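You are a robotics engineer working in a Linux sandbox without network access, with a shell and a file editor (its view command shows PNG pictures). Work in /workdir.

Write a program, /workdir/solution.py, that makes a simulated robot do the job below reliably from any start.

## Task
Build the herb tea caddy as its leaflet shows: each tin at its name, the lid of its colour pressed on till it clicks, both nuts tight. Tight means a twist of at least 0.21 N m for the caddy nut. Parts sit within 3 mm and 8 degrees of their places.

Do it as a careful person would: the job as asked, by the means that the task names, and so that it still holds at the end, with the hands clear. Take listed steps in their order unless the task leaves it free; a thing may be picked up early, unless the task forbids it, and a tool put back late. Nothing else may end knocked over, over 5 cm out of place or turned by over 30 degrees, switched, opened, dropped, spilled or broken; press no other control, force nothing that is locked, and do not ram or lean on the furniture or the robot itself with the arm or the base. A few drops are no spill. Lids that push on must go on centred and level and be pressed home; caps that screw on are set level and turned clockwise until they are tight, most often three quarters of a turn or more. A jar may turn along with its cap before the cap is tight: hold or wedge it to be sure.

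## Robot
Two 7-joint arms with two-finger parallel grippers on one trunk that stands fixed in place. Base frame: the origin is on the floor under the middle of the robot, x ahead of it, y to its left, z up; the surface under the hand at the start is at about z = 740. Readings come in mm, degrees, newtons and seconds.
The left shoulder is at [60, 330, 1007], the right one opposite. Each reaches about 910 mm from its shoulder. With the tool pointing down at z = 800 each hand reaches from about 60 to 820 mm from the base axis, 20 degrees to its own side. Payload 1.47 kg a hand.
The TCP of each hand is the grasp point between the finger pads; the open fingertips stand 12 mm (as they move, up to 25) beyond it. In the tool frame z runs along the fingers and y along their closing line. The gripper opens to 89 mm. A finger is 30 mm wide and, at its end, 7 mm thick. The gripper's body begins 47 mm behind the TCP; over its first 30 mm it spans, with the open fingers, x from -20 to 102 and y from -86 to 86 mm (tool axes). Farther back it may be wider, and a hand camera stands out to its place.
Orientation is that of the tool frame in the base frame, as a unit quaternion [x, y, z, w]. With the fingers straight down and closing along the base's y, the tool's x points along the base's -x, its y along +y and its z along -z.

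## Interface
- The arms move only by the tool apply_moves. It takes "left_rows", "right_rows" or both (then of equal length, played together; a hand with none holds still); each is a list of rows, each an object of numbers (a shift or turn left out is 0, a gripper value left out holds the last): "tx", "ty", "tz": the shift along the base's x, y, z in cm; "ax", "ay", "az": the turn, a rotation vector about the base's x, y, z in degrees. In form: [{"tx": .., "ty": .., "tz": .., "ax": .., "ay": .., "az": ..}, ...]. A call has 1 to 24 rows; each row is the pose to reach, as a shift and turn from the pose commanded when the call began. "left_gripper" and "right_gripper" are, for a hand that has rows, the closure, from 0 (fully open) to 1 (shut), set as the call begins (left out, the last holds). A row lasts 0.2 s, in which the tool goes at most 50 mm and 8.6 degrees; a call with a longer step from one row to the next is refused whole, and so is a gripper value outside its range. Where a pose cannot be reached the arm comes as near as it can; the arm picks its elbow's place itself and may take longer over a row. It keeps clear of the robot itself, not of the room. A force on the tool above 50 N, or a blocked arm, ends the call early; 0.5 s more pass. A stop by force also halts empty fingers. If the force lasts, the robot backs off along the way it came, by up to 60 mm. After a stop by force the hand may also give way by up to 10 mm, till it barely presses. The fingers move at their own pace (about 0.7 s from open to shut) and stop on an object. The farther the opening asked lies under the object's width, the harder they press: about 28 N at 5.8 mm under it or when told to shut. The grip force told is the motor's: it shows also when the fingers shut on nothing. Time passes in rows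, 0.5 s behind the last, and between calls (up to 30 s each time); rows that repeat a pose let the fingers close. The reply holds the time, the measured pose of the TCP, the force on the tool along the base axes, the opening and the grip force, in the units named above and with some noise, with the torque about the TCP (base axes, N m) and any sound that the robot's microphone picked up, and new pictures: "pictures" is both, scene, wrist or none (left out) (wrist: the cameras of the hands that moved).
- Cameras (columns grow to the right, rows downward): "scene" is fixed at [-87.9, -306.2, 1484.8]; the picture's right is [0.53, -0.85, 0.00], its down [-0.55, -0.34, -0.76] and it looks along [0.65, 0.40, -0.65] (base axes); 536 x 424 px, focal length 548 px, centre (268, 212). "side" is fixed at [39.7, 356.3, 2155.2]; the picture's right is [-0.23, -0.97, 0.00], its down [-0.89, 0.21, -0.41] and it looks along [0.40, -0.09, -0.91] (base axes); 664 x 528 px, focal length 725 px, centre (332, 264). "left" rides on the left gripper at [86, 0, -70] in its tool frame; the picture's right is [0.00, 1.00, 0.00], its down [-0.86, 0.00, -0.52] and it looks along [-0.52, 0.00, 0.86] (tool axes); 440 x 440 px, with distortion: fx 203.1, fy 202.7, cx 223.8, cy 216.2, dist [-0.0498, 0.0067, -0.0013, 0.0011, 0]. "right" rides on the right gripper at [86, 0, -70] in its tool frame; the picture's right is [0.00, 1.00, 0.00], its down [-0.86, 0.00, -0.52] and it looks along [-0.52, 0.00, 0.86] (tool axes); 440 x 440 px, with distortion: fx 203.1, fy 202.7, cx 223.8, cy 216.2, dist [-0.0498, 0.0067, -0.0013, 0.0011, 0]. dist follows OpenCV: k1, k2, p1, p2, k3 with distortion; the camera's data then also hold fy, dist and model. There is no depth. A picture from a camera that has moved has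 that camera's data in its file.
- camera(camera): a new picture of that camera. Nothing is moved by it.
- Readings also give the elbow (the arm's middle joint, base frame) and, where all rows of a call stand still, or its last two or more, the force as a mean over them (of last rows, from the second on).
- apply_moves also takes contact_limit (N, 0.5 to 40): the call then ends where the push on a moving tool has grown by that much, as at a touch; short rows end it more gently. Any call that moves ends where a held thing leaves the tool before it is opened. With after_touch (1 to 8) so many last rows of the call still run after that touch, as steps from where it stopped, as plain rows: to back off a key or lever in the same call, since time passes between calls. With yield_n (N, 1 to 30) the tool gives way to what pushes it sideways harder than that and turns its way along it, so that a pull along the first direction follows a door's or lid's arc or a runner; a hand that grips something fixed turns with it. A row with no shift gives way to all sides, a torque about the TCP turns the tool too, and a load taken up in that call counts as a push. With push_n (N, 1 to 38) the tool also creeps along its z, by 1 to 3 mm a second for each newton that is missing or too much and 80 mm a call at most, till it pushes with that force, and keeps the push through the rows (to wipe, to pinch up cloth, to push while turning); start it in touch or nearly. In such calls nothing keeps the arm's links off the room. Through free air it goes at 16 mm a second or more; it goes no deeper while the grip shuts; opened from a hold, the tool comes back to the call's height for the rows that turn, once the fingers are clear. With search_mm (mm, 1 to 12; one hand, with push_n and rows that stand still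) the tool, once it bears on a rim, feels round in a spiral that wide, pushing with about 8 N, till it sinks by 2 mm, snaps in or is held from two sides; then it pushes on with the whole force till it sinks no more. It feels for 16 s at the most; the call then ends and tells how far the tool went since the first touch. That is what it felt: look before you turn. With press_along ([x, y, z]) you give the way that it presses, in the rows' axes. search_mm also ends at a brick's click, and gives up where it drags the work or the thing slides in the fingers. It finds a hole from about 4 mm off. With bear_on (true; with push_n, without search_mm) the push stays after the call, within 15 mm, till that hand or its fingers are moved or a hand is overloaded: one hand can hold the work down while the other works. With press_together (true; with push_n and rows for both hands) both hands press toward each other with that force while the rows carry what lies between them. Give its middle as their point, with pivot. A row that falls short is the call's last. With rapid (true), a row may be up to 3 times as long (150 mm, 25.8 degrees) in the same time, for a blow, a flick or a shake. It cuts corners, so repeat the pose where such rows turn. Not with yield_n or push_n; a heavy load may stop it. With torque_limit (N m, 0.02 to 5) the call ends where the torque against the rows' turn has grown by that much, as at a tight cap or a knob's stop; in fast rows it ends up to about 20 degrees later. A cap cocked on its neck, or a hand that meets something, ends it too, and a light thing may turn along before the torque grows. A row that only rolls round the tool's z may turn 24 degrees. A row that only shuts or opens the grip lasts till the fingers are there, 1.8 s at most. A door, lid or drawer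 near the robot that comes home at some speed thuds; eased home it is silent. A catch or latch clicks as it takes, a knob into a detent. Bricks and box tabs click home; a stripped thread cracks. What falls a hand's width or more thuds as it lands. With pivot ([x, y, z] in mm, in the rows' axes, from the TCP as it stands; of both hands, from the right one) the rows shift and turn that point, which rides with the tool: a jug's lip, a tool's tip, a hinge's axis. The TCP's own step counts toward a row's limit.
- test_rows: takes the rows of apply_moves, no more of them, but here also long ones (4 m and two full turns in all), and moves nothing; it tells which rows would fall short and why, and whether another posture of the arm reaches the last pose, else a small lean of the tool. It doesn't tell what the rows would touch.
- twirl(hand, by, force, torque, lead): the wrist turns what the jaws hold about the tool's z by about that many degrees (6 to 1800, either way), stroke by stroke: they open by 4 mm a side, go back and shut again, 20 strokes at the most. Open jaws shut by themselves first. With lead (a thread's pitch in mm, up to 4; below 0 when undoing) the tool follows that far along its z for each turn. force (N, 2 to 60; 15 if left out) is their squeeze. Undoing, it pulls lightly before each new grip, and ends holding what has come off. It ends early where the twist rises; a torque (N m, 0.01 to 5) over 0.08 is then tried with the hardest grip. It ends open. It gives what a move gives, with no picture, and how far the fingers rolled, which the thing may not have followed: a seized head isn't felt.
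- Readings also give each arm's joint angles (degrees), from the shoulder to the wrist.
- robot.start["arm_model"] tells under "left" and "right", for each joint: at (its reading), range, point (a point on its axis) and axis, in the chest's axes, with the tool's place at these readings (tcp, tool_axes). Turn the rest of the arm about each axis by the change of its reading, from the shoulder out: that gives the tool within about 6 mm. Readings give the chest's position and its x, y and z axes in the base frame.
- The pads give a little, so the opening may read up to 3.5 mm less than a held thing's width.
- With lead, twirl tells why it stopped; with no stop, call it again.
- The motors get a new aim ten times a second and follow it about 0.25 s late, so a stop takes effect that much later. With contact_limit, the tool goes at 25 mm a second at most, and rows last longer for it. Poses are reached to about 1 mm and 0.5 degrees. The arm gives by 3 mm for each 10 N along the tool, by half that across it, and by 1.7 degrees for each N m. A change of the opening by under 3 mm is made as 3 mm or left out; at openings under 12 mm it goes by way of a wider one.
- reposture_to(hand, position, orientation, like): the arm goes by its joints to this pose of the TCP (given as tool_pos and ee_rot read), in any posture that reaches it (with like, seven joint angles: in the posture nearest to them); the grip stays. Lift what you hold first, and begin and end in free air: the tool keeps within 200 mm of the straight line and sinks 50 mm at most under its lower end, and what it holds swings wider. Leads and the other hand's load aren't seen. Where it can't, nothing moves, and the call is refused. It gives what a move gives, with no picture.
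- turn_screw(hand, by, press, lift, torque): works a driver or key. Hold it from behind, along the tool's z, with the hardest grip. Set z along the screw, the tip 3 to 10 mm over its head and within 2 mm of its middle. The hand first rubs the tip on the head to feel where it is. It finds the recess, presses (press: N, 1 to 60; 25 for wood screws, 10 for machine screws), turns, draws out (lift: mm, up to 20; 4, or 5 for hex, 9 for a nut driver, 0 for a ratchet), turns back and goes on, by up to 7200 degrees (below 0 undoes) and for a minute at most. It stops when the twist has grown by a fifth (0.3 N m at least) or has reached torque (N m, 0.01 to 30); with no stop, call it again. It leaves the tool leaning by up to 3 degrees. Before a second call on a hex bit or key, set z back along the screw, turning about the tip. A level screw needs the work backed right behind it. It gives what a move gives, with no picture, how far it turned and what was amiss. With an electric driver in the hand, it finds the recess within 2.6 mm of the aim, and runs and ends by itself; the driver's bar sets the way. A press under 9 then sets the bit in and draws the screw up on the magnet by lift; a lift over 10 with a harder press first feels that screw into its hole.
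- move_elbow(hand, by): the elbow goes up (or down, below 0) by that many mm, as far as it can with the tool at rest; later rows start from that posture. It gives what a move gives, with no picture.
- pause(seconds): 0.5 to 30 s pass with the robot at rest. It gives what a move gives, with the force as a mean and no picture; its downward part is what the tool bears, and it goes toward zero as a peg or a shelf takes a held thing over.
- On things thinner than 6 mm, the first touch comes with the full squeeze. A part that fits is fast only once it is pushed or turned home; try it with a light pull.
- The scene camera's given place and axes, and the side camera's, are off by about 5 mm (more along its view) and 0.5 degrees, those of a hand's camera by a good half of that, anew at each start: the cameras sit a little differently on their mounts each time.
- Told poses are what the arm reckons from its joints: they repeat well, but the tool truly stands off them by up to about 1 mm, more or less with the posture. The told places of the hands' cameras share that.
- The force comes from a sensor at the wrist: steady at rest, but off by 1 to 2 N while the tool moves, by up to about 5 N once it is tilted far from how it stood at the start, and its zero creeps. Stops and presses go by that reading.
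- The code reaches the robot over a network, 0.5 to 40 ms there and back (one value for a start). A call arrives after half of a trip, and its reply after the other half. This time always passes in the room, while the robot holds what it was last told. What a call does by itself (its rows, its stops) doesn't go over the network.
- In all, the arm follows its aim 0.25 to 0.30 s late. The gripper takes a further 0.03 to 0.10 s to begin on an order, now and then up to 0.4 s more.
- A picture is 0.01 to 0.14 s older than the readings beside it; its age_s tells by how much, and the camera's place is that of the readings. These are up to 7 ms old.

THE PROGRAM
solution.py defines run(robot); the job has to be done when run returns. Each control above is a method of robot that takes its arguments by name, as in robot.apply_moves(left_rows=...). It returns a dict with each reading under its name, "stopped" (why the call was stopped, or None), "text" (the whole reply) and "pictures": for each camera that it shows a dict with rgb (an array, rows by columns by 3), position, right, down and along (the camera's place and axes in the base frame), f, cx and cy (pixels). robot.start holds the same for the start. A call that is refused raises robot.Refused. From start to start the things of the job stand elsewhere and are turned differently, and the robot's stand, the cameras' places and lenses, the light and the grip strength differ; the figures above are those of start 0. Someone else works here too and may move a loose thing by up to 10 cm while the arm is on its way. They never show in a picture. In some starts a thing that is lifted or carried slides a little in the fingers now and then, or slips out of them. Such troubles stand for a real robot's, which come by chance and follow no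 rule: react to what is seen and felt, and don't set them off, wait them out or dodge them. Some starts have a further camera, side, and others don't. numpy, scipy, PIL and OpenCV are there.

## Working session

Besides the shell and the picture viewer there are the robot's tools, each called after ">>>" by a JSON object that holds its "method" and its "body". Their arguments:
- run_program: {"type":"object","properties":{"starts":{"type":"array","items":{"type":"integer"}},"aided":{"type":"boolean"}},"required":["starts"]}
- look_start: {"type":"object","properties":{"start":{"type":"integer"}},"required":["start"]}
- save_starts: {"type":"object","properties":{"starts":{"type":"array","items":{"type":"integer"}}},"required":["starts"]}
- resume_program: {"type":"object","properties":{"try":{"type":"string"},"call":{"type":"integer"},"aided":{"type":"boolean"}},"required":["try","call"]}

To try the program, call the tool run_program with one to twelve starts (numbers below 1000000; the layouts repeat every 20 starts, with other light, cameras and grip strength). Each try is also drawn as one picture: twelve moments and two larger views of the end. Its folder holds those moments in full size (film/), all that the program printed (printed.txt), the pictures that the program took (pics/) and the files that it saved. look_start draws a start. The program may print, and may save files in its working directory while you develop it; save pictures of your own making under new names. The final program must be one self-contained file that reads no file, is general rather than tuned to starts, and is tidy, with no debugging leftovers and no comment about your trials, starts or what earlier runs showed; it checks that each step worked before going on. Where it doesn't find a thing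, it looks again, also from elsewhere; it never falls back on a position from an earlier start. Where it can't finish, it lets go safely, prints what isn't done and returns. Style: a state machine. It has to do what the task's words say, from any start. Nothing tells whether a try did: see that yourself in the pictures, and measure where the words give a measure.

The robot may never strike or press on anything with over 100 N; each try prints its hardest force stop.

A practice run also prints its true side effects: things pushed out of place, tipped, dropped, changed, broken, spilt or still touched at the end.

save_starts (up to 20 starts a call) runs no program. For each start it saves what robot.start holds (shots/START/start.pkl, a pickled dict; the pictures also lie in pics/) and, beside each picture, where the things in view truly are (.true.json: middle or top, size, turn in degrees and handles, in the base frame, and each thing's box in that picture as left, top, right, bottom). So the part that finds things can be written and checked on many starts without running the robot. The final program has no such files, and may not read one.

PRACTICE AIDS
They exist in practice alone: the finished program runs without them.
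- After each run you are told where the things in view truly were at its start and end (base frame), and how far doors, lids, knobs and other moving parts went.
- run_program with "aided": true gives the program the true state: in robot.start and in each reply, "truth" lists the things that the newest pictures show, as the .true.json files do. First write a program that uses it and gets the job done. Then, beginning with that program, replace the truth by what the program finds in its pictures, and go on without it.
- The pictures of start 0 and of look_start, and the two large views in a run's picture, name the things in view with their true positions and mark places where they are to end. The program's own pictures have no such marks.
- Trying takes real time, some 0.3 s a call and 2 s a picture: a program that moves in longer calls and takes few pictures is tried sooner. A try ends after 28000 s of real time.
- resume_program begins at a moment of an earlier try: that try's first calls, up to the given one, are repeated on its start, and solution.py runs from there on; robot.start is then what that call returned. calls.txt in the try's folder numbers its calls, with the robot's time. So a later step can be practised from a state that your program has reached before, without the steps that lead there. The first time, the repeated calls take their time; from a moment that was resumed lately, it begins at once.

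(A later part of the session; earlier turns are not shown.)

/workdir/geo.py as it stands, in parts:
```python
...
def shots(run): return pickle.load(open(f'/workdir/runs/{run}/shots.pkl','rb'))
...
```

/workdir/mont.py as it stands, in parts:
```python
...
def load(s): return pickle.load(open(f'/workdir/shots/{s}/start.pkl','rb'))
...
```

```bash
cd /workdir && ls -la . src dev runs v | head -120 && cat src/p1_base.py && cat dev/xarm.py
```

```text
.:
total 116
drwxr-xr-x  9 agent agent  4096 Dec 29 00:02 .
drwxr-xr-x 22 root  root   4096 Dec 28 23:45 ..
-rw-r--r--  1 agent agent   605 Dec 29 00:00 cal0.pkl
drwxr-xr-x  2 agent agent  4096 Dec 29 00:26 dev
-rw-r--r--  1 agent agent  4353 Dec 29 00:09 geo.py
-rw-r--r--  1 agent agent   740 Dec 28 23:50 mont.py
drwxr-xr-x  2 agent agent  4096 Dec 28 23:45 pics
drwxr-xr-x 10 agent agent  4096 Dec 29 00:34 runs
-rw-r--r--  1 agent agent   521 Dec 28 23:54 sh.py
drwxr-xr-x 22 agent agent  4096 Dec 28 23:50 shots
-rw-r--r--  1 agent agent  7888 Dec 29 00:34 solution.py
drwxr-xr-x  2 agent agent  4096 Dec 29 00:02 src
drwxr-xr-x  3 agent agent  4096 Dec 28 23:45 start0
-rw-r--r--  1 agent agent 51371 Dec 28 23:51 truth.pkl
drwxr-xr-x  2 agent agent  4096 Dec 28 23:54 v

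dev:
total 64
drwxr-xr-x 2 agent agent 4096 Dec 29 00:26 .
drwxr-xr-x 9 agent agent 4096 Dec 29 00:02 ..
-rw-r--r-- 1 agent agent 1367 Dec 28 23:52 e1.py
-rw-r--r-- 1 agent agent 1368 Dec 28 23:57 e2.py
-rw-r--r-- 1 agent agent 1599 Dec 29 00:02 e3.py
-rw-r--r-- 1 agent agent  921 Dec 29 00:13 e4.py
-rw-r--r-- 1 agent agent 1831 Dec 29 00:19 e5.py
-rw-r--r-- 1 agent agent 1278 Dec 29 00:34 e6.py
-rw-r--r-- 1 agent agent  568 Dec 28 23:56 m1.py
-rw-r--r-- 1 agent agent  510 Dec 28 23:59 m2.py
-rw-r--r-- 1 agent agent 1678 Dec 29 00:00 m3.py
-rw-r--r-- 1 agent agent  938 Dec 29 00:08 m4.py
-rw-r--r-- 1 agent agent 1807 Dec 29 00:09 m5.py
-rw-r--r-- 1 agent agent 4227 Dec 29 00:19 xarm.py
-rw-r--r-- 1 agent agent 2274 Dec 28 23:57 xlib.py

runs:
total 40
drwxr-xr-x 10 agent agent 4096 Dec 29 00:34 .
drwxr-xr-x  9 agent agent 4096 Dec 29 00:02 ..
drwxr-xr-x  4 agent agent 4096 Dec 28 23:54 002_start0
drwxr-xr-x  4 agent agent 4096 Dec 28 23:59 003_start0
drwxr-xr-x  4 agent agent 4096 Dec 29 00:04 004_start0
drwxr-xr-x  4 agent agent 4096 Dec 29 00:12 005_start0
drwxr-xr-x  4 agent agent 4096 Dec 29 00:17 006_start0
drwxr-xr-x  4 agent agent 4096 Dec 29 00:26 007_start0
drwxr-xr-x  4 agent agent 4096 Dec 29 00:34 008_start0
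drwxr-xr-x  4 agent agent 4096 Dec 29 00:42 009_start0

src:
total 12
drwxr-xr-x 2 agent agent 4096 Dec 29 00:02 .
drwxr-xr-x 9 agent agent 4096 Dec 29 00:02 ..
-rw-r--r-- 1 agent agent 2383 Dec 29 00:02 p1_base.py

v:
total 12792
drwxr-xr-x 2 agent agent    4096 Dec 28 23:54 .
drwxr-xr-x 9 agent agent    4096 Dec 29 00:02 ..
-rw-r--r-- 1 agent agent 1380946 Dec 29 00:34 a.png
-rw-r--r-- 1 agent agent 3336456 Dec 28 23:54 b.png
-rw-r--r-- 1 agent agent 4232334 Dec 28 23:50 scene0.png
-rw-r--r-- 1 agent agent 4130985 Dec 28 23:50 scene10.png
import math

import cv2
import numpy as np
from scipy.spatial.transform import Rotation

UP = np.array([0.0, 0.0, 1.0])
FULL_GAP = 88.8


def unit(v):
    v = np.asarray(v, float)
    return v / np.maximum(np.linalg.norm(v, axis=-1, keepdims=True), 1e-9)


def norm(v):
    return float(np.linalg.norm(v))


def rot(vector):
    """Rotation matrix of a rotation vector in degrees."""
    return cv2.Rodrigues(np.radians(np.asarray(vector, float)))[0]


def rotvec(matrix):
    return Rotation.from_matrix(matrix).as_rotvec(degrees=True)


def spin(degrees):
    return rot(UP * degrees)


def angle(a, b):
    return math.degrees(math.acos(np.clip(unit(a) @ unit(b), -1.0, 1.0)))


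def wrap(degrees, period=360.0):
    return (degrees + period / 2) % period - period / 2


def heading(v):
    return math.degrees(math.atan2(v[1], v[0]))


def swing(a, b):
    """The shortest rotation that takes direction a to direction b."""
    axis = np.cross(a, b)
    if norm(axis) < 1e-9:
        axis = np.cross(a, [1.0, 0.3, 0.1])
    return rot(unit(axis) * angle(a, b))


class Pose:
    """A rigid frame: place p and axes R (as columns)."""

    def __init__(self, p=(0, 0, 0), R=None):
        self.p = np.array(p, float)
        self.R = np.eye(3) if R is None else np.array(R, float)

    def __matmul__(self, other):
        return Pose(self.p + self.R @ other.p, self.R @ other.R)

    def inverse(self):
        return Pose(-self.p @ self.R, self.R.T)

    def out(self, points):
        return np.asarray(points, float) @ self.R.T + self.p

    def into(self, points):
        return (np.asarray(points, float) - self.p) @ self.R

    def shifted(self, shift):
        return Pose(self.p + shift, self.R)

    def turned(self, matrix, about=None):
        about = self.p if about is None else about
        return Pose(about + matrix @ (self.p - about), matrix @ self.R)

    @property
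    def x(self):
        return self.R[:, 0]

    @property
    def y(self):
        return self.R[:, 1]

    @property
    def z(self):
        return self.R[:, 2]


def downward(yaw):
    """Tool axes with the fingers down and the camera looking toward the heading yaw."""
    return spin(yaw) @ np.diag([-1.0, 1.0, -1.0])


def tip_length(gap):
    """How far the fingertips stand beyond the TCP at this opening."""
    return math.sqrt(55.0 ** 2 - (35.5 - (FULL_GAP - gap) / 2) ** 2) - 30.0
import pickle, time
np.set_printoptions(suppress=True,precision=1,linewidth=170)
class XA:
    def __init__(s,W,name):
        s.W=W; s.r=W.r; s.n=name; m=s.r.start.get('arm_model')
        s.sh=np.array([60,330 if name=='left' else -330,1007.]); s.sg=1 if name=='left' else -1
    def rd(s,k): return s.W.last[s.n+'_'+k]
    @property
    def pose(s): return Pose(s.rd('tool_pos'),Rotation.from_quat(s.rd('ee_rot')).as_matrix())
    def outward(s,p,z):
        d=p-s.sh; return unit(d-z*(d@z))
    def twist(s,P):
        e=s.outward(P.p,P.z); return math.degrees(math.atan2(np.cross(e,-P.x)@-P.z,e@-P.x))%360
    def orient(s,p,z,tw):
        x=-(rot(-z*tw)@s.outward(p,z)); return Pose(p,np.array([x,np.cross(z,x),z]).T)
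    def span(s,P): return norm(P.p-247*P.z-76*s.outward(P.p,P.z)-s.sh)
    def rows(s,rows,**kw):
        g=kw.pop('gap',None)
        if g is not None: kw[s.n+'_gripper']=float(np.clip(1-g/FULL_GAP,0,1))
        R=[dict(tx=d[0]/10,ty=d[1]/10,tz=d[2]/10,ax=a[0],ay=a[1],az=a[2]) for d,a in rows]
        s.W.last=s.r.apply_moves(**{s.n+'_rows':R},**kw); return s.W.last
    def show(s,tag=''):
        L=s.W.last; P=s.pose
        extra=[l for l in L['text'].split('\n') if not any(l.startswith(k) for k in('clock','left_','right_','chest','left joints','right joints'))]
        print(tag,s.n[0],P.p,'yaw %.1f tilt %.1f'%(heading(-P.x),angle(P.z,-UP)),'F',s.rd('force'),'T',s.rd('wrist_torque'),'gap',s.rd('finger_gap'),s.rd('finger_force'),'|'.join(extra).replace('the force on the tool changed by as much as was asked; the commanded pose now lies on the row\'s line, as far along as the tool got','TOUCH')[:300])
    def go(s,G,gap=None,tag='go'):
        for it in range(6):
            P=s.pose; t0=s.twist(P); est=180+s.sg*s.rd('joint angles')[6]; t0=est+wrap(t0-est); t1=s.twist(G)
            n=max(1,math.ceil(norm(G.p-P.p)/40),math.ceil((abs(t1-t0)+angle(P.z,G.z)+angle((P.p-s.sh)*[1,1,0],(G.p-s.sh)*[1,1,0]))/7))
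            rv=rotvec(swing(P.z,G.z)); rows=[]
            for k in list(range(1,min(n,22)+1)):
                Q=s.orient(P.p+(G.p-P.p)*k/n,rot(rv*k/n)@P.z,t0+(t1-t0)*k/n); rows.append((Q.p-P.p,rotvec(Q.R@P.R.T)))
            s.rows(rows+rows[-1:],gap=gap)
            if n<=22: break
        e=s.pose.p-G.p
        if tag: s.show(tag+' err %.1f'%norm(e))
    def rel(s,d,a=(0,0,0),step=30,hold=1,tag='rel',**kw):
        d=np.array(d,float);a=np.array(a,float); n=max(1,math.ceil(norm(d)/step),math.ceil(norm(a)/8))
        s.rows([(d*k/n,a*k/n) for k in list(range(1,n+1))+[n]*hold],**kw)
        if tag: s.show(tag)
    def grip(s,gap): s.rel((0,0,0),hold=1,gap=gap,tag='grip')
    def shot(s,tag=''): return s.W.shot(s.n,tag)
    def look(s,tgt,yaw,height,lean=(0,0,0),tag=''):
        R=rot(lean)@downward(yaw); al=R@np.array([-0.35,0,0.937]); cam=np.array(tgt,float)+al*height/al[2]
        s.go(Pose(cam-R@[86,0,-70.],R),tag=''); s.shot(tag)
class XW:
    def __init__(s,r): s.r=r; s.last=r.start; s.shots=[]; s.L=XA(s,'left'); s.R=XA(s,'right')
    def shot(s,h,tag=''):
        pic=dict(s.r.camera(camera=h)['pictures'][h]); pic['tag']=tag; pic['cam']=h
        if h in('left','right'):
            a=s.L if h=='left' else s.R; pic['tool']=(a.pose.p,a.pose.R); pic['gap']=a.rd('finger_gap')
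        s.shots.append(pic); pickle.dump(s.shots,open('shots.pkl','wb')); return pic
def truth(W,name,cam='left'):
    r=W.r.camera(camera=cam); pic=dict(r['pictures'][cam]); pic['tag']=name; pic['cam']=cam
    if cam in('left','right'):
        a=W.L if cam=='left' else W.R; pic['tool']=(a.pose.p,a.pose.R); pic['gap']=a.rd('finger_gap')
    pic['truth']=r.get('truth'); W.shots.append(pic); pickle.dump(W.shots,open('shots.pkl','wb'))
    T=r['truth']; T=T['things'] if isinstance(T,dict) else T
    return [t for t in T if t['name']==name]
def wig(L,amp=1.2,yw=.6,n=3):
    P=L.pose; rows=[]
    for k in range(1,25):
        a=min(1,k/12)*(k<24); rows.append((P.x*amp*a*math.sin(k*.45)+P.y*amp*a*math.sin(k*1.1),UP*yw*a*math.sin(k*.75)))
    L.rows(rows,push_n=n); L.show('  wig')
def seat(L,z,lim=4,amp=1.2,yw=.6):
    for it in range(4):
        L.rel((0,0,z-2-L.pose.p[2]),step=4,contact_limit=lim,tag='  down')
        if L.pose.p[2]<z+1.5: break
        wig(L,amp,yw)
```

```bash
cd /workdir && cat geo.py mont.py sh.py && ls dev && cat dev/e9.py 2>/dev/null | head -80
```

```text
import pickle,cv2,numpy as np
from scipy.spatial.transform import Rotation as Rot
from mont import mont
def Rz(a): return Rot.from_euler('z',a,degrees=True).as_matrix()
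def shots(run): return pickle.load(open(f'/workdir/runs/{run}/shots.pkl','rb'))
def campose(p,cal=None):
    R=np.array([p['right'],p['down'],p['along']],float).T
    u,_,vt=np.linalg.svd(R); R=u@vt; t=np.array(p['position'],float)
    if cal is not None:
        t=t+R@cal[:3]; R=R@Rot.from_rotvec(cal[3:6],degrees=True).as_matrix()
    return t,R
def proj(p,P,cal=None):
    t,R=campose(p,cal); Q=(np.asarray(P,float)-t)@R
    x=Q[...,0]/Q[...,2]; y=Q[...,1]/Q[...,2]
    if 'dist' in p:
        k1,k2,p1,p2,k3=p['dist']; r=x*x+y*y; k=1+r*(k1+r*(k2+r*k3))
        x,y=x*k+2*p1*x*y+p2*(r+2*x*x),y*k+p1*(r+2*y*y)+2*p2*x*y
    return np.stack([p['f']*x+p['cx'],p.get('fy',p['f'])*y+p['cy']],-1)
def rect(p,o,eu,ev,ur,vr,s,cal=None):
    u,v=np.meshgrid(np.arange(ur[0],ur[1],1/s),np.arange(vr[1],vr[0],-1/s))
    P=np.array(o)+u[...,None]*np.array(eu)+v[...,None]*np.array(ev)
    m=proj(p,P,cal).astype(np.float32)
    return cv2.remap(p['rgb'],m[...,0],m[...,1],cv2.INTER_CUBIC)
from scipy.optimize import least_squares
from scipy.ndimage import map_coordinates
np.set_printoptions(suppress=True,precision=2,linewidth=170)
def toolcam(p):
    a=np.radians(31.2)
    N=np.array([[0,1,0],[-np.cos(a),0,-np.sin(a)],[-np.sin(a),0,np.cos(a)]]).T
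    tp,tR=p['tool']; q=dict(p); R=tR@N
    q['position']=tp+tR@[86,0,-70]; q['right'],q['down'],q['along']=R.T
    return q
def segs(L,n=8):
    P=[];T=[]
    for a,b in L:
        a=np.array(a,float);b=np.array(b,float)
        for s in (np.arange(n)+.5)/n*0.86+0.07: P.append(a+(b-a)*s);T.append((b-a)/np.linalg.norm(b-a))
    return np.array(P),np.array(T)
def findedges(p,P,T,cal,rng):
    if 'f32' not in p: p['f32']=cv2.GaussianBlur(p['rgb'].astype(np.float32),(0,0),0.6)
    u=proj(p,P,cal); d=proj(p,P+T*.5,cal)-u; d/=np.linalg.norm(d,axis=1,keepdims=True)+1e-9
    n=np.stack([-d[:,1],d[:,0]],1); s=np.arange(-rng-1,rng+1.01,.25)
    prof=0
    for k in(-1,0,1):
        m=(u[:,None]+s[None,:,None]*n[:,None]+k*d[:,None]).astype(np.float32)
        prof=prof+cv2.remap(p['f32'],m[...,0],m[...,1],cv2.INTER_CUBIC)/3
    g=np.linalg.norm(prof[:,4:]-prof[:,:-4],axis=2); s2=s[2:-2]
    i=np.argmax(g[:,1:-1],1)+1; r=np.arange(len(i)); a,b,c=g[r,i-1],g[r,i],g[r,i+1]
    off=s2[i]+.25*np.clip(.5*(a-c)/(a-2*b+c-1e-9),-1,1)
    H,W=p['rgb'].shape[:2]
    ok=(b>10)&(b>=a)&(b>=c)&(u[:,0]>4)&(u[:,0]<W-4)&(u[:,1]>4)&(u[:,1]<375)&(prof.max(2).min(1)>12)
    return u+off[:,None]*n,n,ok
def fit(S,model,x0,fixed=(),rngs=(6,4,2.5,2,1.5,1.5),percal=None,verbose=True):
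    names=[k for k in x0 if k not in fixed]; x=dict(x0)
    def mk(v): return {**x,**dict(zip(names,v))}
    def cal(d): return np.array([d['c%d'%i] for i in range(6)])
    for rng in rngs:
        obs=[]
        for p in S:
            P,T,vis=model(x,campose(p,cal(x))[0]); u,n,ok=findedges(p,P,T,cal(x),rng); obs.append((u,n,ok&vis))
        def res(v,split=False):
            d=mk(v); o=[]
            for p,(u,n,ok) in zip(S,obs):
                P,T,_=model(d,campose(p,cal(d))[0]); o.append(((proj(p,P,cal(d))-u)*n).sum(1)[ok])
            return o if split else np.concatenate(o)
        r=least_squares(res,[x[k] for k in names],loss='cauchy',f_scale=max(.3,rng/6),max_nfev=8); x=mk(r.x)
    if verbose:
        print(' '.join(f'{k}={x[k]:.2f}' for k in names)); print('med',np.median(abs(r.fun)).round(3),[np.median(abs(o)).round(2).item() for o in res(r.x,True)])
    return x
def draw(p,P,cal,sc=2,col=(255,0,0)):
    im=cv2.resize(p['rgb'],None,fx=sc,fy=sc,interpolation=cv2.INTER_CUBIC)
    for u in (proj(p,P,cal)+.5)*sc-.5:
        if abs(u).max()<5000: cv2.circle(im,(int(round(u[0]*16)),int(round(u[1]*16))),12,col,-1,cv2.LINE_AA,4)
    return im
def grid(im,ur,vr,s,st=10):
    for u in range(ur[0],ur[1],st):
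        for v in range(vr[0],vr[1],st): cv2.circle(im,(int((u-ur[0])*s),int((vr[1]-v)*s)),1,(255,0,0) if u%50 or v%50 else (0,255,255),-1)
    return im
def rg(p,o,eu,ev,ur,vr,s,cal=None): return grid(rect(p,o,eu,ev,ur,vr,s,cal),ur,vr,s)
def calof(x): return np.array([x['c%d'%i] for i in range(6)])
def circle(r,z,n=32):
    a=np.arange(n)*2*np.pi/n
    return np.stack([r*np.cos(a),r*np.sin(a),z+0*a],1),np.stack([-np.sin(a),np.cos(a),0*a],1)
import pickle,sys,cv2,numpy as np
def load(s): return pickle.load(open(f'/workdir/shots/{s}/start.pkl','rb'))
def mont(ims,cols,path):
    h=max(i.shape[0] for i in ims); w=max(i.shape[1] for i in ims)
    rows=(len(ims)+cols-1)//cols
    M=np.zeros((rows*h,cols*w,3),np.uint8)
    for k,i in enumerate(ims):
        M[k//cols*h:k//cols*h+i.shape[0],k%cols*w:k%cols*w+i.shape[1]]=i
    cv2.imwrite(path,M[:,:,::-1])
if __name__=='__main__':
    for a in range(0,20,10):
        ims=[]
        for s in range(a,a+10):
            d=load(s); im=d['scene']['rgb'].copy() if 'scene' in d else d['pictures']['scene']['rgb'].copy()
            cv2.putText(im,str(s),(5,20),0,0.7,(255,0,0),2); ims.append(im)
        mont(ims,4,f'v/scene{a}.png')
import pickle,sys,cv2,numpy as np
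from mont import mont
def show(run,idx,out='v/a.png',sc=2,cols=2,crop=None):
    S=pickle.load(open(f'/workdir/runs/{run}/shots.pkl','rb'))
    ims=[]
    for i in idx:
        im=S[i]['rgb']
        if crop: im=im[crop[1]:crop[3],crop[0]:crop[2]]
        ims.append(cv2.resize(im,None,fx=sc,fy=sc,interpolation=cv2.INTER_CUBIC))
    mont(ims,cols,out)
if __name__=='__main__':
    show(sys.argv[1],[int(a) for a in sys.argv[2].split(',')],sys.argv[3] if len(sys.argv)>3 else 'v/a.png')
e1.py
e2.py
e3.py
e4.py
e5.py
e6.py
m1.py
m2.py
m3.py
m4.py
m5.py
xarm.py
xlib.py
```

View /workdir/start0/pics/000_scene.png

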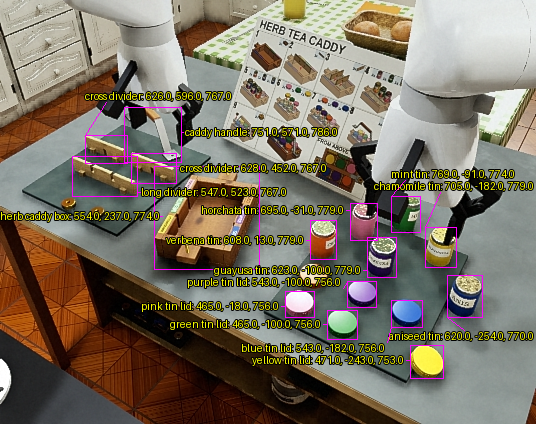

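View /workdir/start0/pics/000_side.png

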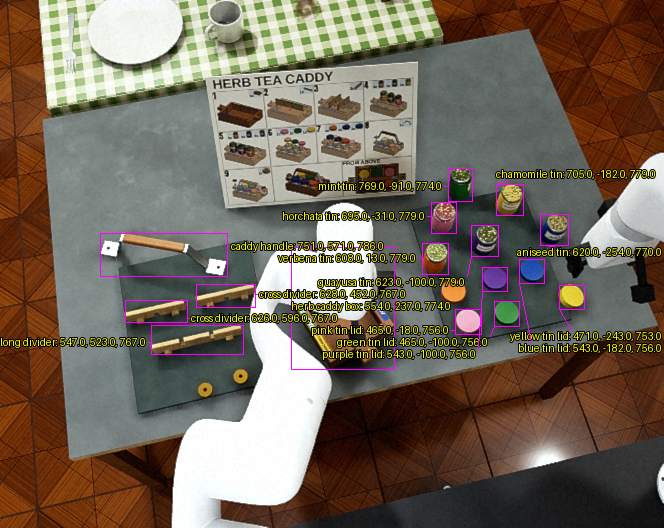

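```bash
cd /workdir && cat dev/e5.py dev/e6.py dev/m3.py; python -c "
import pickle
T=pickle.load(open('truth.pkl','rb'))
for t in T[0]: print(t)
"
```

```text
def run(robot):
    W=XW(robot); L,R=W.L,W.R
    def box():
        t=truth(W,'herb caddy box')[0]; print('box',t['centre'],t['yaw']); return Pose(np.array(t['centre'])*[1,1,0]+[.3,.5,0],spin(t['yaw']+.3))
    B=Pose([554.3,237.5,0],spin(18.4))
    L.go(Pose(B.p+[0,0,837],downward(198.4)),tag=''); seat(L,795); L.grip(20); L.rel((0,0,70),tag='')
    for c,u in(([628,452],30),([626.4,596],-30)):
        L.go(Pose(c+[870],downward(91.2)),gap=26,tag=''); L.go(Pose(c+[796],downward(91.2))); L.grip(0); L.rel((0,0,80),step=20,tag='')
        L.go(Pose(B.out([u,0,876]),downward(108.4)),tag=''); B=box()
        L.go(Pose(B.out([u,0,842]),downward(108.4)),tag=''); L.shot('cross'); seat(L,799); L.grip(20); L.rel((0,0,70),tag='')
    for c,u in(([608,13],60),([623,-100],0)):
        L.go(Pose(c+[900],downward(153)),gap=66,tag=''); L.go(Pose(c+[812],downward(153))); L.shot('tin'); L.grip(0); L.rel((0,0,90),step=20,tag='')
        L.go(Pose(B.out([u,-30,900]),downward(153)),tag=''); B=box()
        L.go(Pose(B.out([u,-30,860]),downward(153)),tag=''); L.shot('tin'); seat(L,815); L.grip(51); L.rel((0,0,70),tag='')
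    for c,u,name,off in(([543,-18],60,'verbena tin',0),([543,-100],0,'guayusa tin',1.5)):
        L.go(Pose(c+[900],downward(153)),gap=66,tag=''); L.go(Pose(c+[775],downward(153))); L.grip(0); L.shot('lid'); L.rel((0,0,100),step=20,tag='')
        L.go(Pose(B.out([u,-30,870]),downward(153)),tag=''); t=truth(W,name)[0]; print(t)
        L.go(Pose([t['centre'][0]+.3+off,t['centre'][1]+.5,843],downward(153)),tag=''); L.shot('lid')
        L.rel((0,0,-22),step=2,contact_limit=4,tag='  down')
        for n in(5,10,20,30,38):
            L.rel((0,0,0),hold=6,push_n=n,tag='  push %d'%n)
            if 'click' in W.last['text']: print(W.last.keys()); break
        L.grip(54); L.rel((0,0,60),tag=''); L.shot('lid')
def run(robot):
    W=XW(robot); L,R=W.L,W.R
    c=[543.3,-99.6]
    L.go(Pose(c+[900],downward(153)),gap=66,tag=''); L.go(Pose(c+[775],downward(153))); L.grip(0); L.shot('lid'); L.rel((0,0,100),step=20,tag='')
    C=np.array([564.4,209.3,0]); L.go(Pose(C+[0,0,870],downward(153)),tag='')
    for off in ([0,0],[.7,0],[0,.7],[-.7,0],[0,-.7],[1.4,0],[0,-1.4],[-2,0],[0,0]):
        G=Pose(C+(off+[843]),downward(153)); L.go(G,tag=''); L.go(G,tag='')
        L.rel((0,0,-16),step=2,contact_limit=2,tag='down %s'%off)
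        if L.pose.p[2]>835:
            wig(L,1.5,0,1.5); L.rel((0,0,-8),step=2,contact_limit=2,tag='  down')
        if off!=[0,0] or not hasattr(W,'k'): L.rel((0,0,843-L.pose.p[2]),step=4,tag=''); W.k=1
        T=truth(W,'guayusa tin'); print(T[0]['centre'] if T else None,[(t['centre'],t['tilt']) for t in W.shots[-1]['truth'] if t['name']=='purple tin lid'])
    L.grip(54); L.rel((0,0,30),tag=''); L.shot('lid'); L.grip(0)
    L.rel((0,0,-30),step=3,contact_limit=3,tag='touch')
    for n in(10,20,30,38):
        L.rel((0,0,0),hold=6,push_n=n,tag='  push %d'%n)
        if 'click' in W.last['text']: print(W.last['text']); break
    L.rel((0,0,20),tag='');L.rel((0,0,-30),step=3,contact_limit=3,tag='touch')
    L.rel((0,0,30),gap=88,tag=''); L.shot('lid')
import sys; sys.path.insert(0,'/workdir')
from geo import *
S=shots('003_start0')[:12]
def model(d,cam):
    L=[]
    for s in(-1,1):
        L+=[((-d['L'],s*d['W'],0),(0,s*d['W'],0)),((0,s*d['W'],0),(d['L'],s*d['W'],0))]
        for t in(-1,1):
            L+=[((s*d['L'],t*22,0),(s*d['L'],t*d['W'],0))]
            L+=[((s*d['Li'],t*6,0),(s*d['Li'],t*d['Wi'],0))]
            L+=[((s*(d['L']+2),t*d['lw'],d['lz']),(s*d['ll'],t*d['lw'],d['lz']))]
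        L+=[((s*d['ll'],-d['lw'],d['lz']),(s*d['ll'],d['lw'],d['lz']))]
        for k in(-1,0,1):
            c=k*d['pitch']
            L+=[((c-24,s*d['Wi'],0),(c+24,s*d['Wi'],0))]
            if (s,k)==(-1,1): continue
            for t in(-1,1): L+=[((c+t*d['hw'],s*d['v0'],d['hz']),(c+t*d['hw'],s*73,d['hz']))]
            L+=[((c-24,s*d['v0'],d['hz']),(c+24,s*d['v0'],d['hz']))]
    P,T=segs(L,6); R=Rz(d['yaw'])
    return P@R.T+[d['x'],d['y'],d['z']],T@R.T,np.ones(len(P),bool)
x0=dict(c0=0,c1=0,c2=0,c3=0,c4=0,c5=0,x=554,y=237,z=788,yaw=18,L=104,W=74,Li=86,Wi=56,lw=17.5,ll=136,lz=0,pitch=60,hw=26,v0=61,hz=0)
from mont import mont
fx=['L','W','Li','Wi','lw','ll','lz','pitch','hw','v0','hz']
for SS in([toolcam(p) for p in S],S):
    x=fit(SS,model,x0,fx,(10,6,4,2.5))
    x=fit(SS,model,x,(),(2,1.5,1.5))
cal=np.array([x['c%d'%i] for i in range(6)])
pickle.dump(x,open('cal0.pkl','wb'))
R=Rz(x['yaw']); ims=[]
for i in (2,9,6,3):
    im=rect(S[i],[x['x'],x['y'],x['z']],R[:,0],R[:,1],(-140,140),(-80,80),3.5,cal)
    for u in range(-140,140,10):
        for v in range(-80,80,10): cv2.circle(im,(int((u+140)*3.5),int((80-v)*3.5)),1,(255,0,0) if u%50 or v%50 else (0,255,255),-1)
    ims.append(im)
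mont(ims,2,'v/a.png')
{'name': 'herb caddy box', 'centre': [554.0, 237.0, 774.0], 'size': [272.0, 148.0, 69.0], 'yaw': 18.0, 'tilt': 0, 'foot_top_z': [740.0, 809.0], 'box': [152, 130, 272, 272]}
{'name': 'long divider', 'centre': [547.0, 523.0, 767.0], 'size': [179.0, 8.0, 37.0], 'yaw': -89.0, 'tilt': 0, 'foot_top_z': [749.0, 786.0], 'box': [322, 197, 429, 212]}
{'name': 'cross divider', 'centre': [626.0, 596.0, 767.0], 'size': [119.0, 8.0, 37.0], 'yaw': -89.0, 'tilt': 0, 'foot_top_z': [749.0, 786.0], 'box': [361, 231, 429, 246]}
{'name': 'cross divider', 'centre': [628.0, 452.0, 767.0], 'size': [119.0, 8.0, 37.0], 'yaw': -89.0, 'tilt': 0, 'foot_top_z': [749.0, 786.0], 'box': [293, 233, 359, 248]}
{'name': 'chamomile tin', 'centre': [705.0, -182.0, 779.0], 'size': [46.0, 46.0, 60.0], 'yaw': -90.0, 'tilt': 0, 'foot_top_z': [749.0, 809.0], 'box': [12, 254, 53, 287]}
{'name': 'mint tin', 'centre': [769.0, -91.0, 774.0], 'size': [46.0, 46.0, 60.0], 'yaw': 3.0, 'tilt': 14, 'foot_top_z': [739.0, 809.0], 'box': [67, 276, 96, 304]}
{'name': 'horchata tin', 'centre': [695.0, -31.0, 779.0], 'size': [46.0, 46.0, 60.0], 'yaw': 87.0, 'tilt': 0, 'foot_top_z': [749.0, 809.0], 'box': [77, 252, 113, 285]}
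{'name': 'aniseed tin', 'centre': [620.0, -254.0, 770.0], 'size': [46.0, 46.0, 60.0], 'yaw': -97.0, 'tilt': 0, 'foot_top_z': [740.0, 800.0], 'box': [-11, 220, 8, 248]}
{'name': 'guayusa tin', 'centre': [623.0, -100.0, 779.0], 'size': [46.0, 46.0, 60.0], 'yaw': -90.0, 'tilt': 0, 'foot_top_z': [749.0, 809.0], 'box': [29, 224, 72, 260]}
{'name': 'verbena tin', 'centre': [608.0, 13.0, 779.0], 'size': [46.0, 46.0, 60.0], 'yaw': 14.0, 'tilt': 0, 'foot_top_z': [749.0, 809.0], 'box': [83, 218, 121, 254]}
{'name': 'caddy handle', 'centre': [751.0, 571.0, 786.0], 'size': [272.0, 32.0, 82.0], 'yaw': -114.0, 'tilt': 2, 'foot_top_z': [740.0, 832.0], 'box': [312, 253, 402, 312]}
{'name': 'yellow tin lid', 'centre': [471.0, -243.0, 753.0], 'size': [49.0, 49.0, 14.0], 'yaw': -107.0, 'tilt': 15, 'foot_top_z': [738.0, 767.0]}
{'name': 'green tin lid', 'centre': [465.0, -100.0, 756.0], 'size': [49.0, 49.0, 14.0], 'yaw': -90.0, 'tilt': 0, 'foot_top_z': [749.0, 763.0], 'box': [3, 143, 39, 175]}
{'name': 'pink tin lid', 'centre': [465.0, -18.0, 756.0], 'size': [49.0, 49.0, 14.0], 'yaw': -90.0, 'tilt': 0, 'foot_top_z': [749.0, 763.0], 'box': [48, 142, 84, 174]}
{'name': 'blue tin lid', 'centre': [543.0, -182.0, 756.0], 'size': [49.0, 49.0, 14.0], 'yaw': -90.0, 'tilt': 0, 'foot_top_z': [749.0, 763.0], 'box': [-11, 187, 19, 213]}
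{'name': 'purple tin lid', 'centre': [543.0, -100.0, 756.0], 'size': [49.0, 49.0, 14.0], 'yaw': -90.0, 'tilt': 0, 'foot_top_z': [749.0, 763.0], 'box': [26, 187, 57, 213]}
```

```bash
cd /workdir && python sh.py 004_start0 19,20,21,22 v/a.png && python -c "
from geo import *
S=shots('004_start0')
for i,p in enumerate(S): print(i,p['tag'],p['cam'],np.round(p['position']),np.round(p['along'],2))
"; cat runs/009_start0/calls.txt | tail -5; cat runs/007_start0/calls.txt | sed -n '70,78p'
```

```text
0 tins right [588. -82. 892.] [-0.49 -0.18 -0.86]
1 tins right [ 552. -148.  894.] [-0.09  0.51 -0.86]
2 tins right [ 631. -148.  939.] [-0.09  0.51 -0.86]
3 tins right [669. -83. 940.] [-0.48 -0.18 -0.86]
4 tins right [601. -40. 960.] [ 0.18 -0.49 -0.86]
5 tins right [564. -79. 960.] [ 0.48 -0.17 -0.86]
6 tins right [584.   6. 899.] [ 0.28 -0.78 -0.55]
7 grip right [ 479. -147.  950.] [ 0.    1.   -0.07]
8 grip right [ 479. -147.  950.] [ 0.    1.   -0.07]
9 grip right [ 479. -147.  950.] [ 0.    1.   -0.07]
10 grip right [ 479. -147.  950.] [ 0.    1.   -0.07]
11 grip right [ 479. -147.  950.] [ 0.    1.   -0.07]
12 div left [596. 523. 910.] [-0.52 -0.   -0.85]
13 div left [546. 580. 930.] [ 0.   -0.52 -0.86]
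14 div left [623. 456. 971.] [-0.18  0.48 -0.86]
15 div left [510. 501. 870.] [-0.52 -0.   -0.86]
16 div left [469. 459. 870.] [ 0.    0.52 -0.86]
17 div left [469. 542. 870.] [-0.   -0.52 -0.85]
18 div left [658. 524. 880.] [-0.83  0.   -0.56]
19 handle left [ 728.  543. 1000.] [-0.07  0.21 -0.98]
20 handle left [ 634.  490. 1000.] [ 0.5   0.47 -0.73]
21 handle left [ 708.  645. 1000.] [ 0.1  -0.47 -0.88]
22 handle left [701. 416. 930.] [-0.11  0.45 -0.89]
148 254.0 s apply_moves
149 254.9 s apply_moves
150 255.9 s apply_moves
151 256.9 s apply_moves
152 256.9 s camera
70 137.4 s camera
71 138.4 s apply_moves
72 138.4 s camera
73 141.7 s apply_moves
74 143.6 s apply_moves
75 144.9 s apply_moves
76 147.2 s apply_moves
77 148.7 s apply_moves
78 150.3 s apply_moves
```

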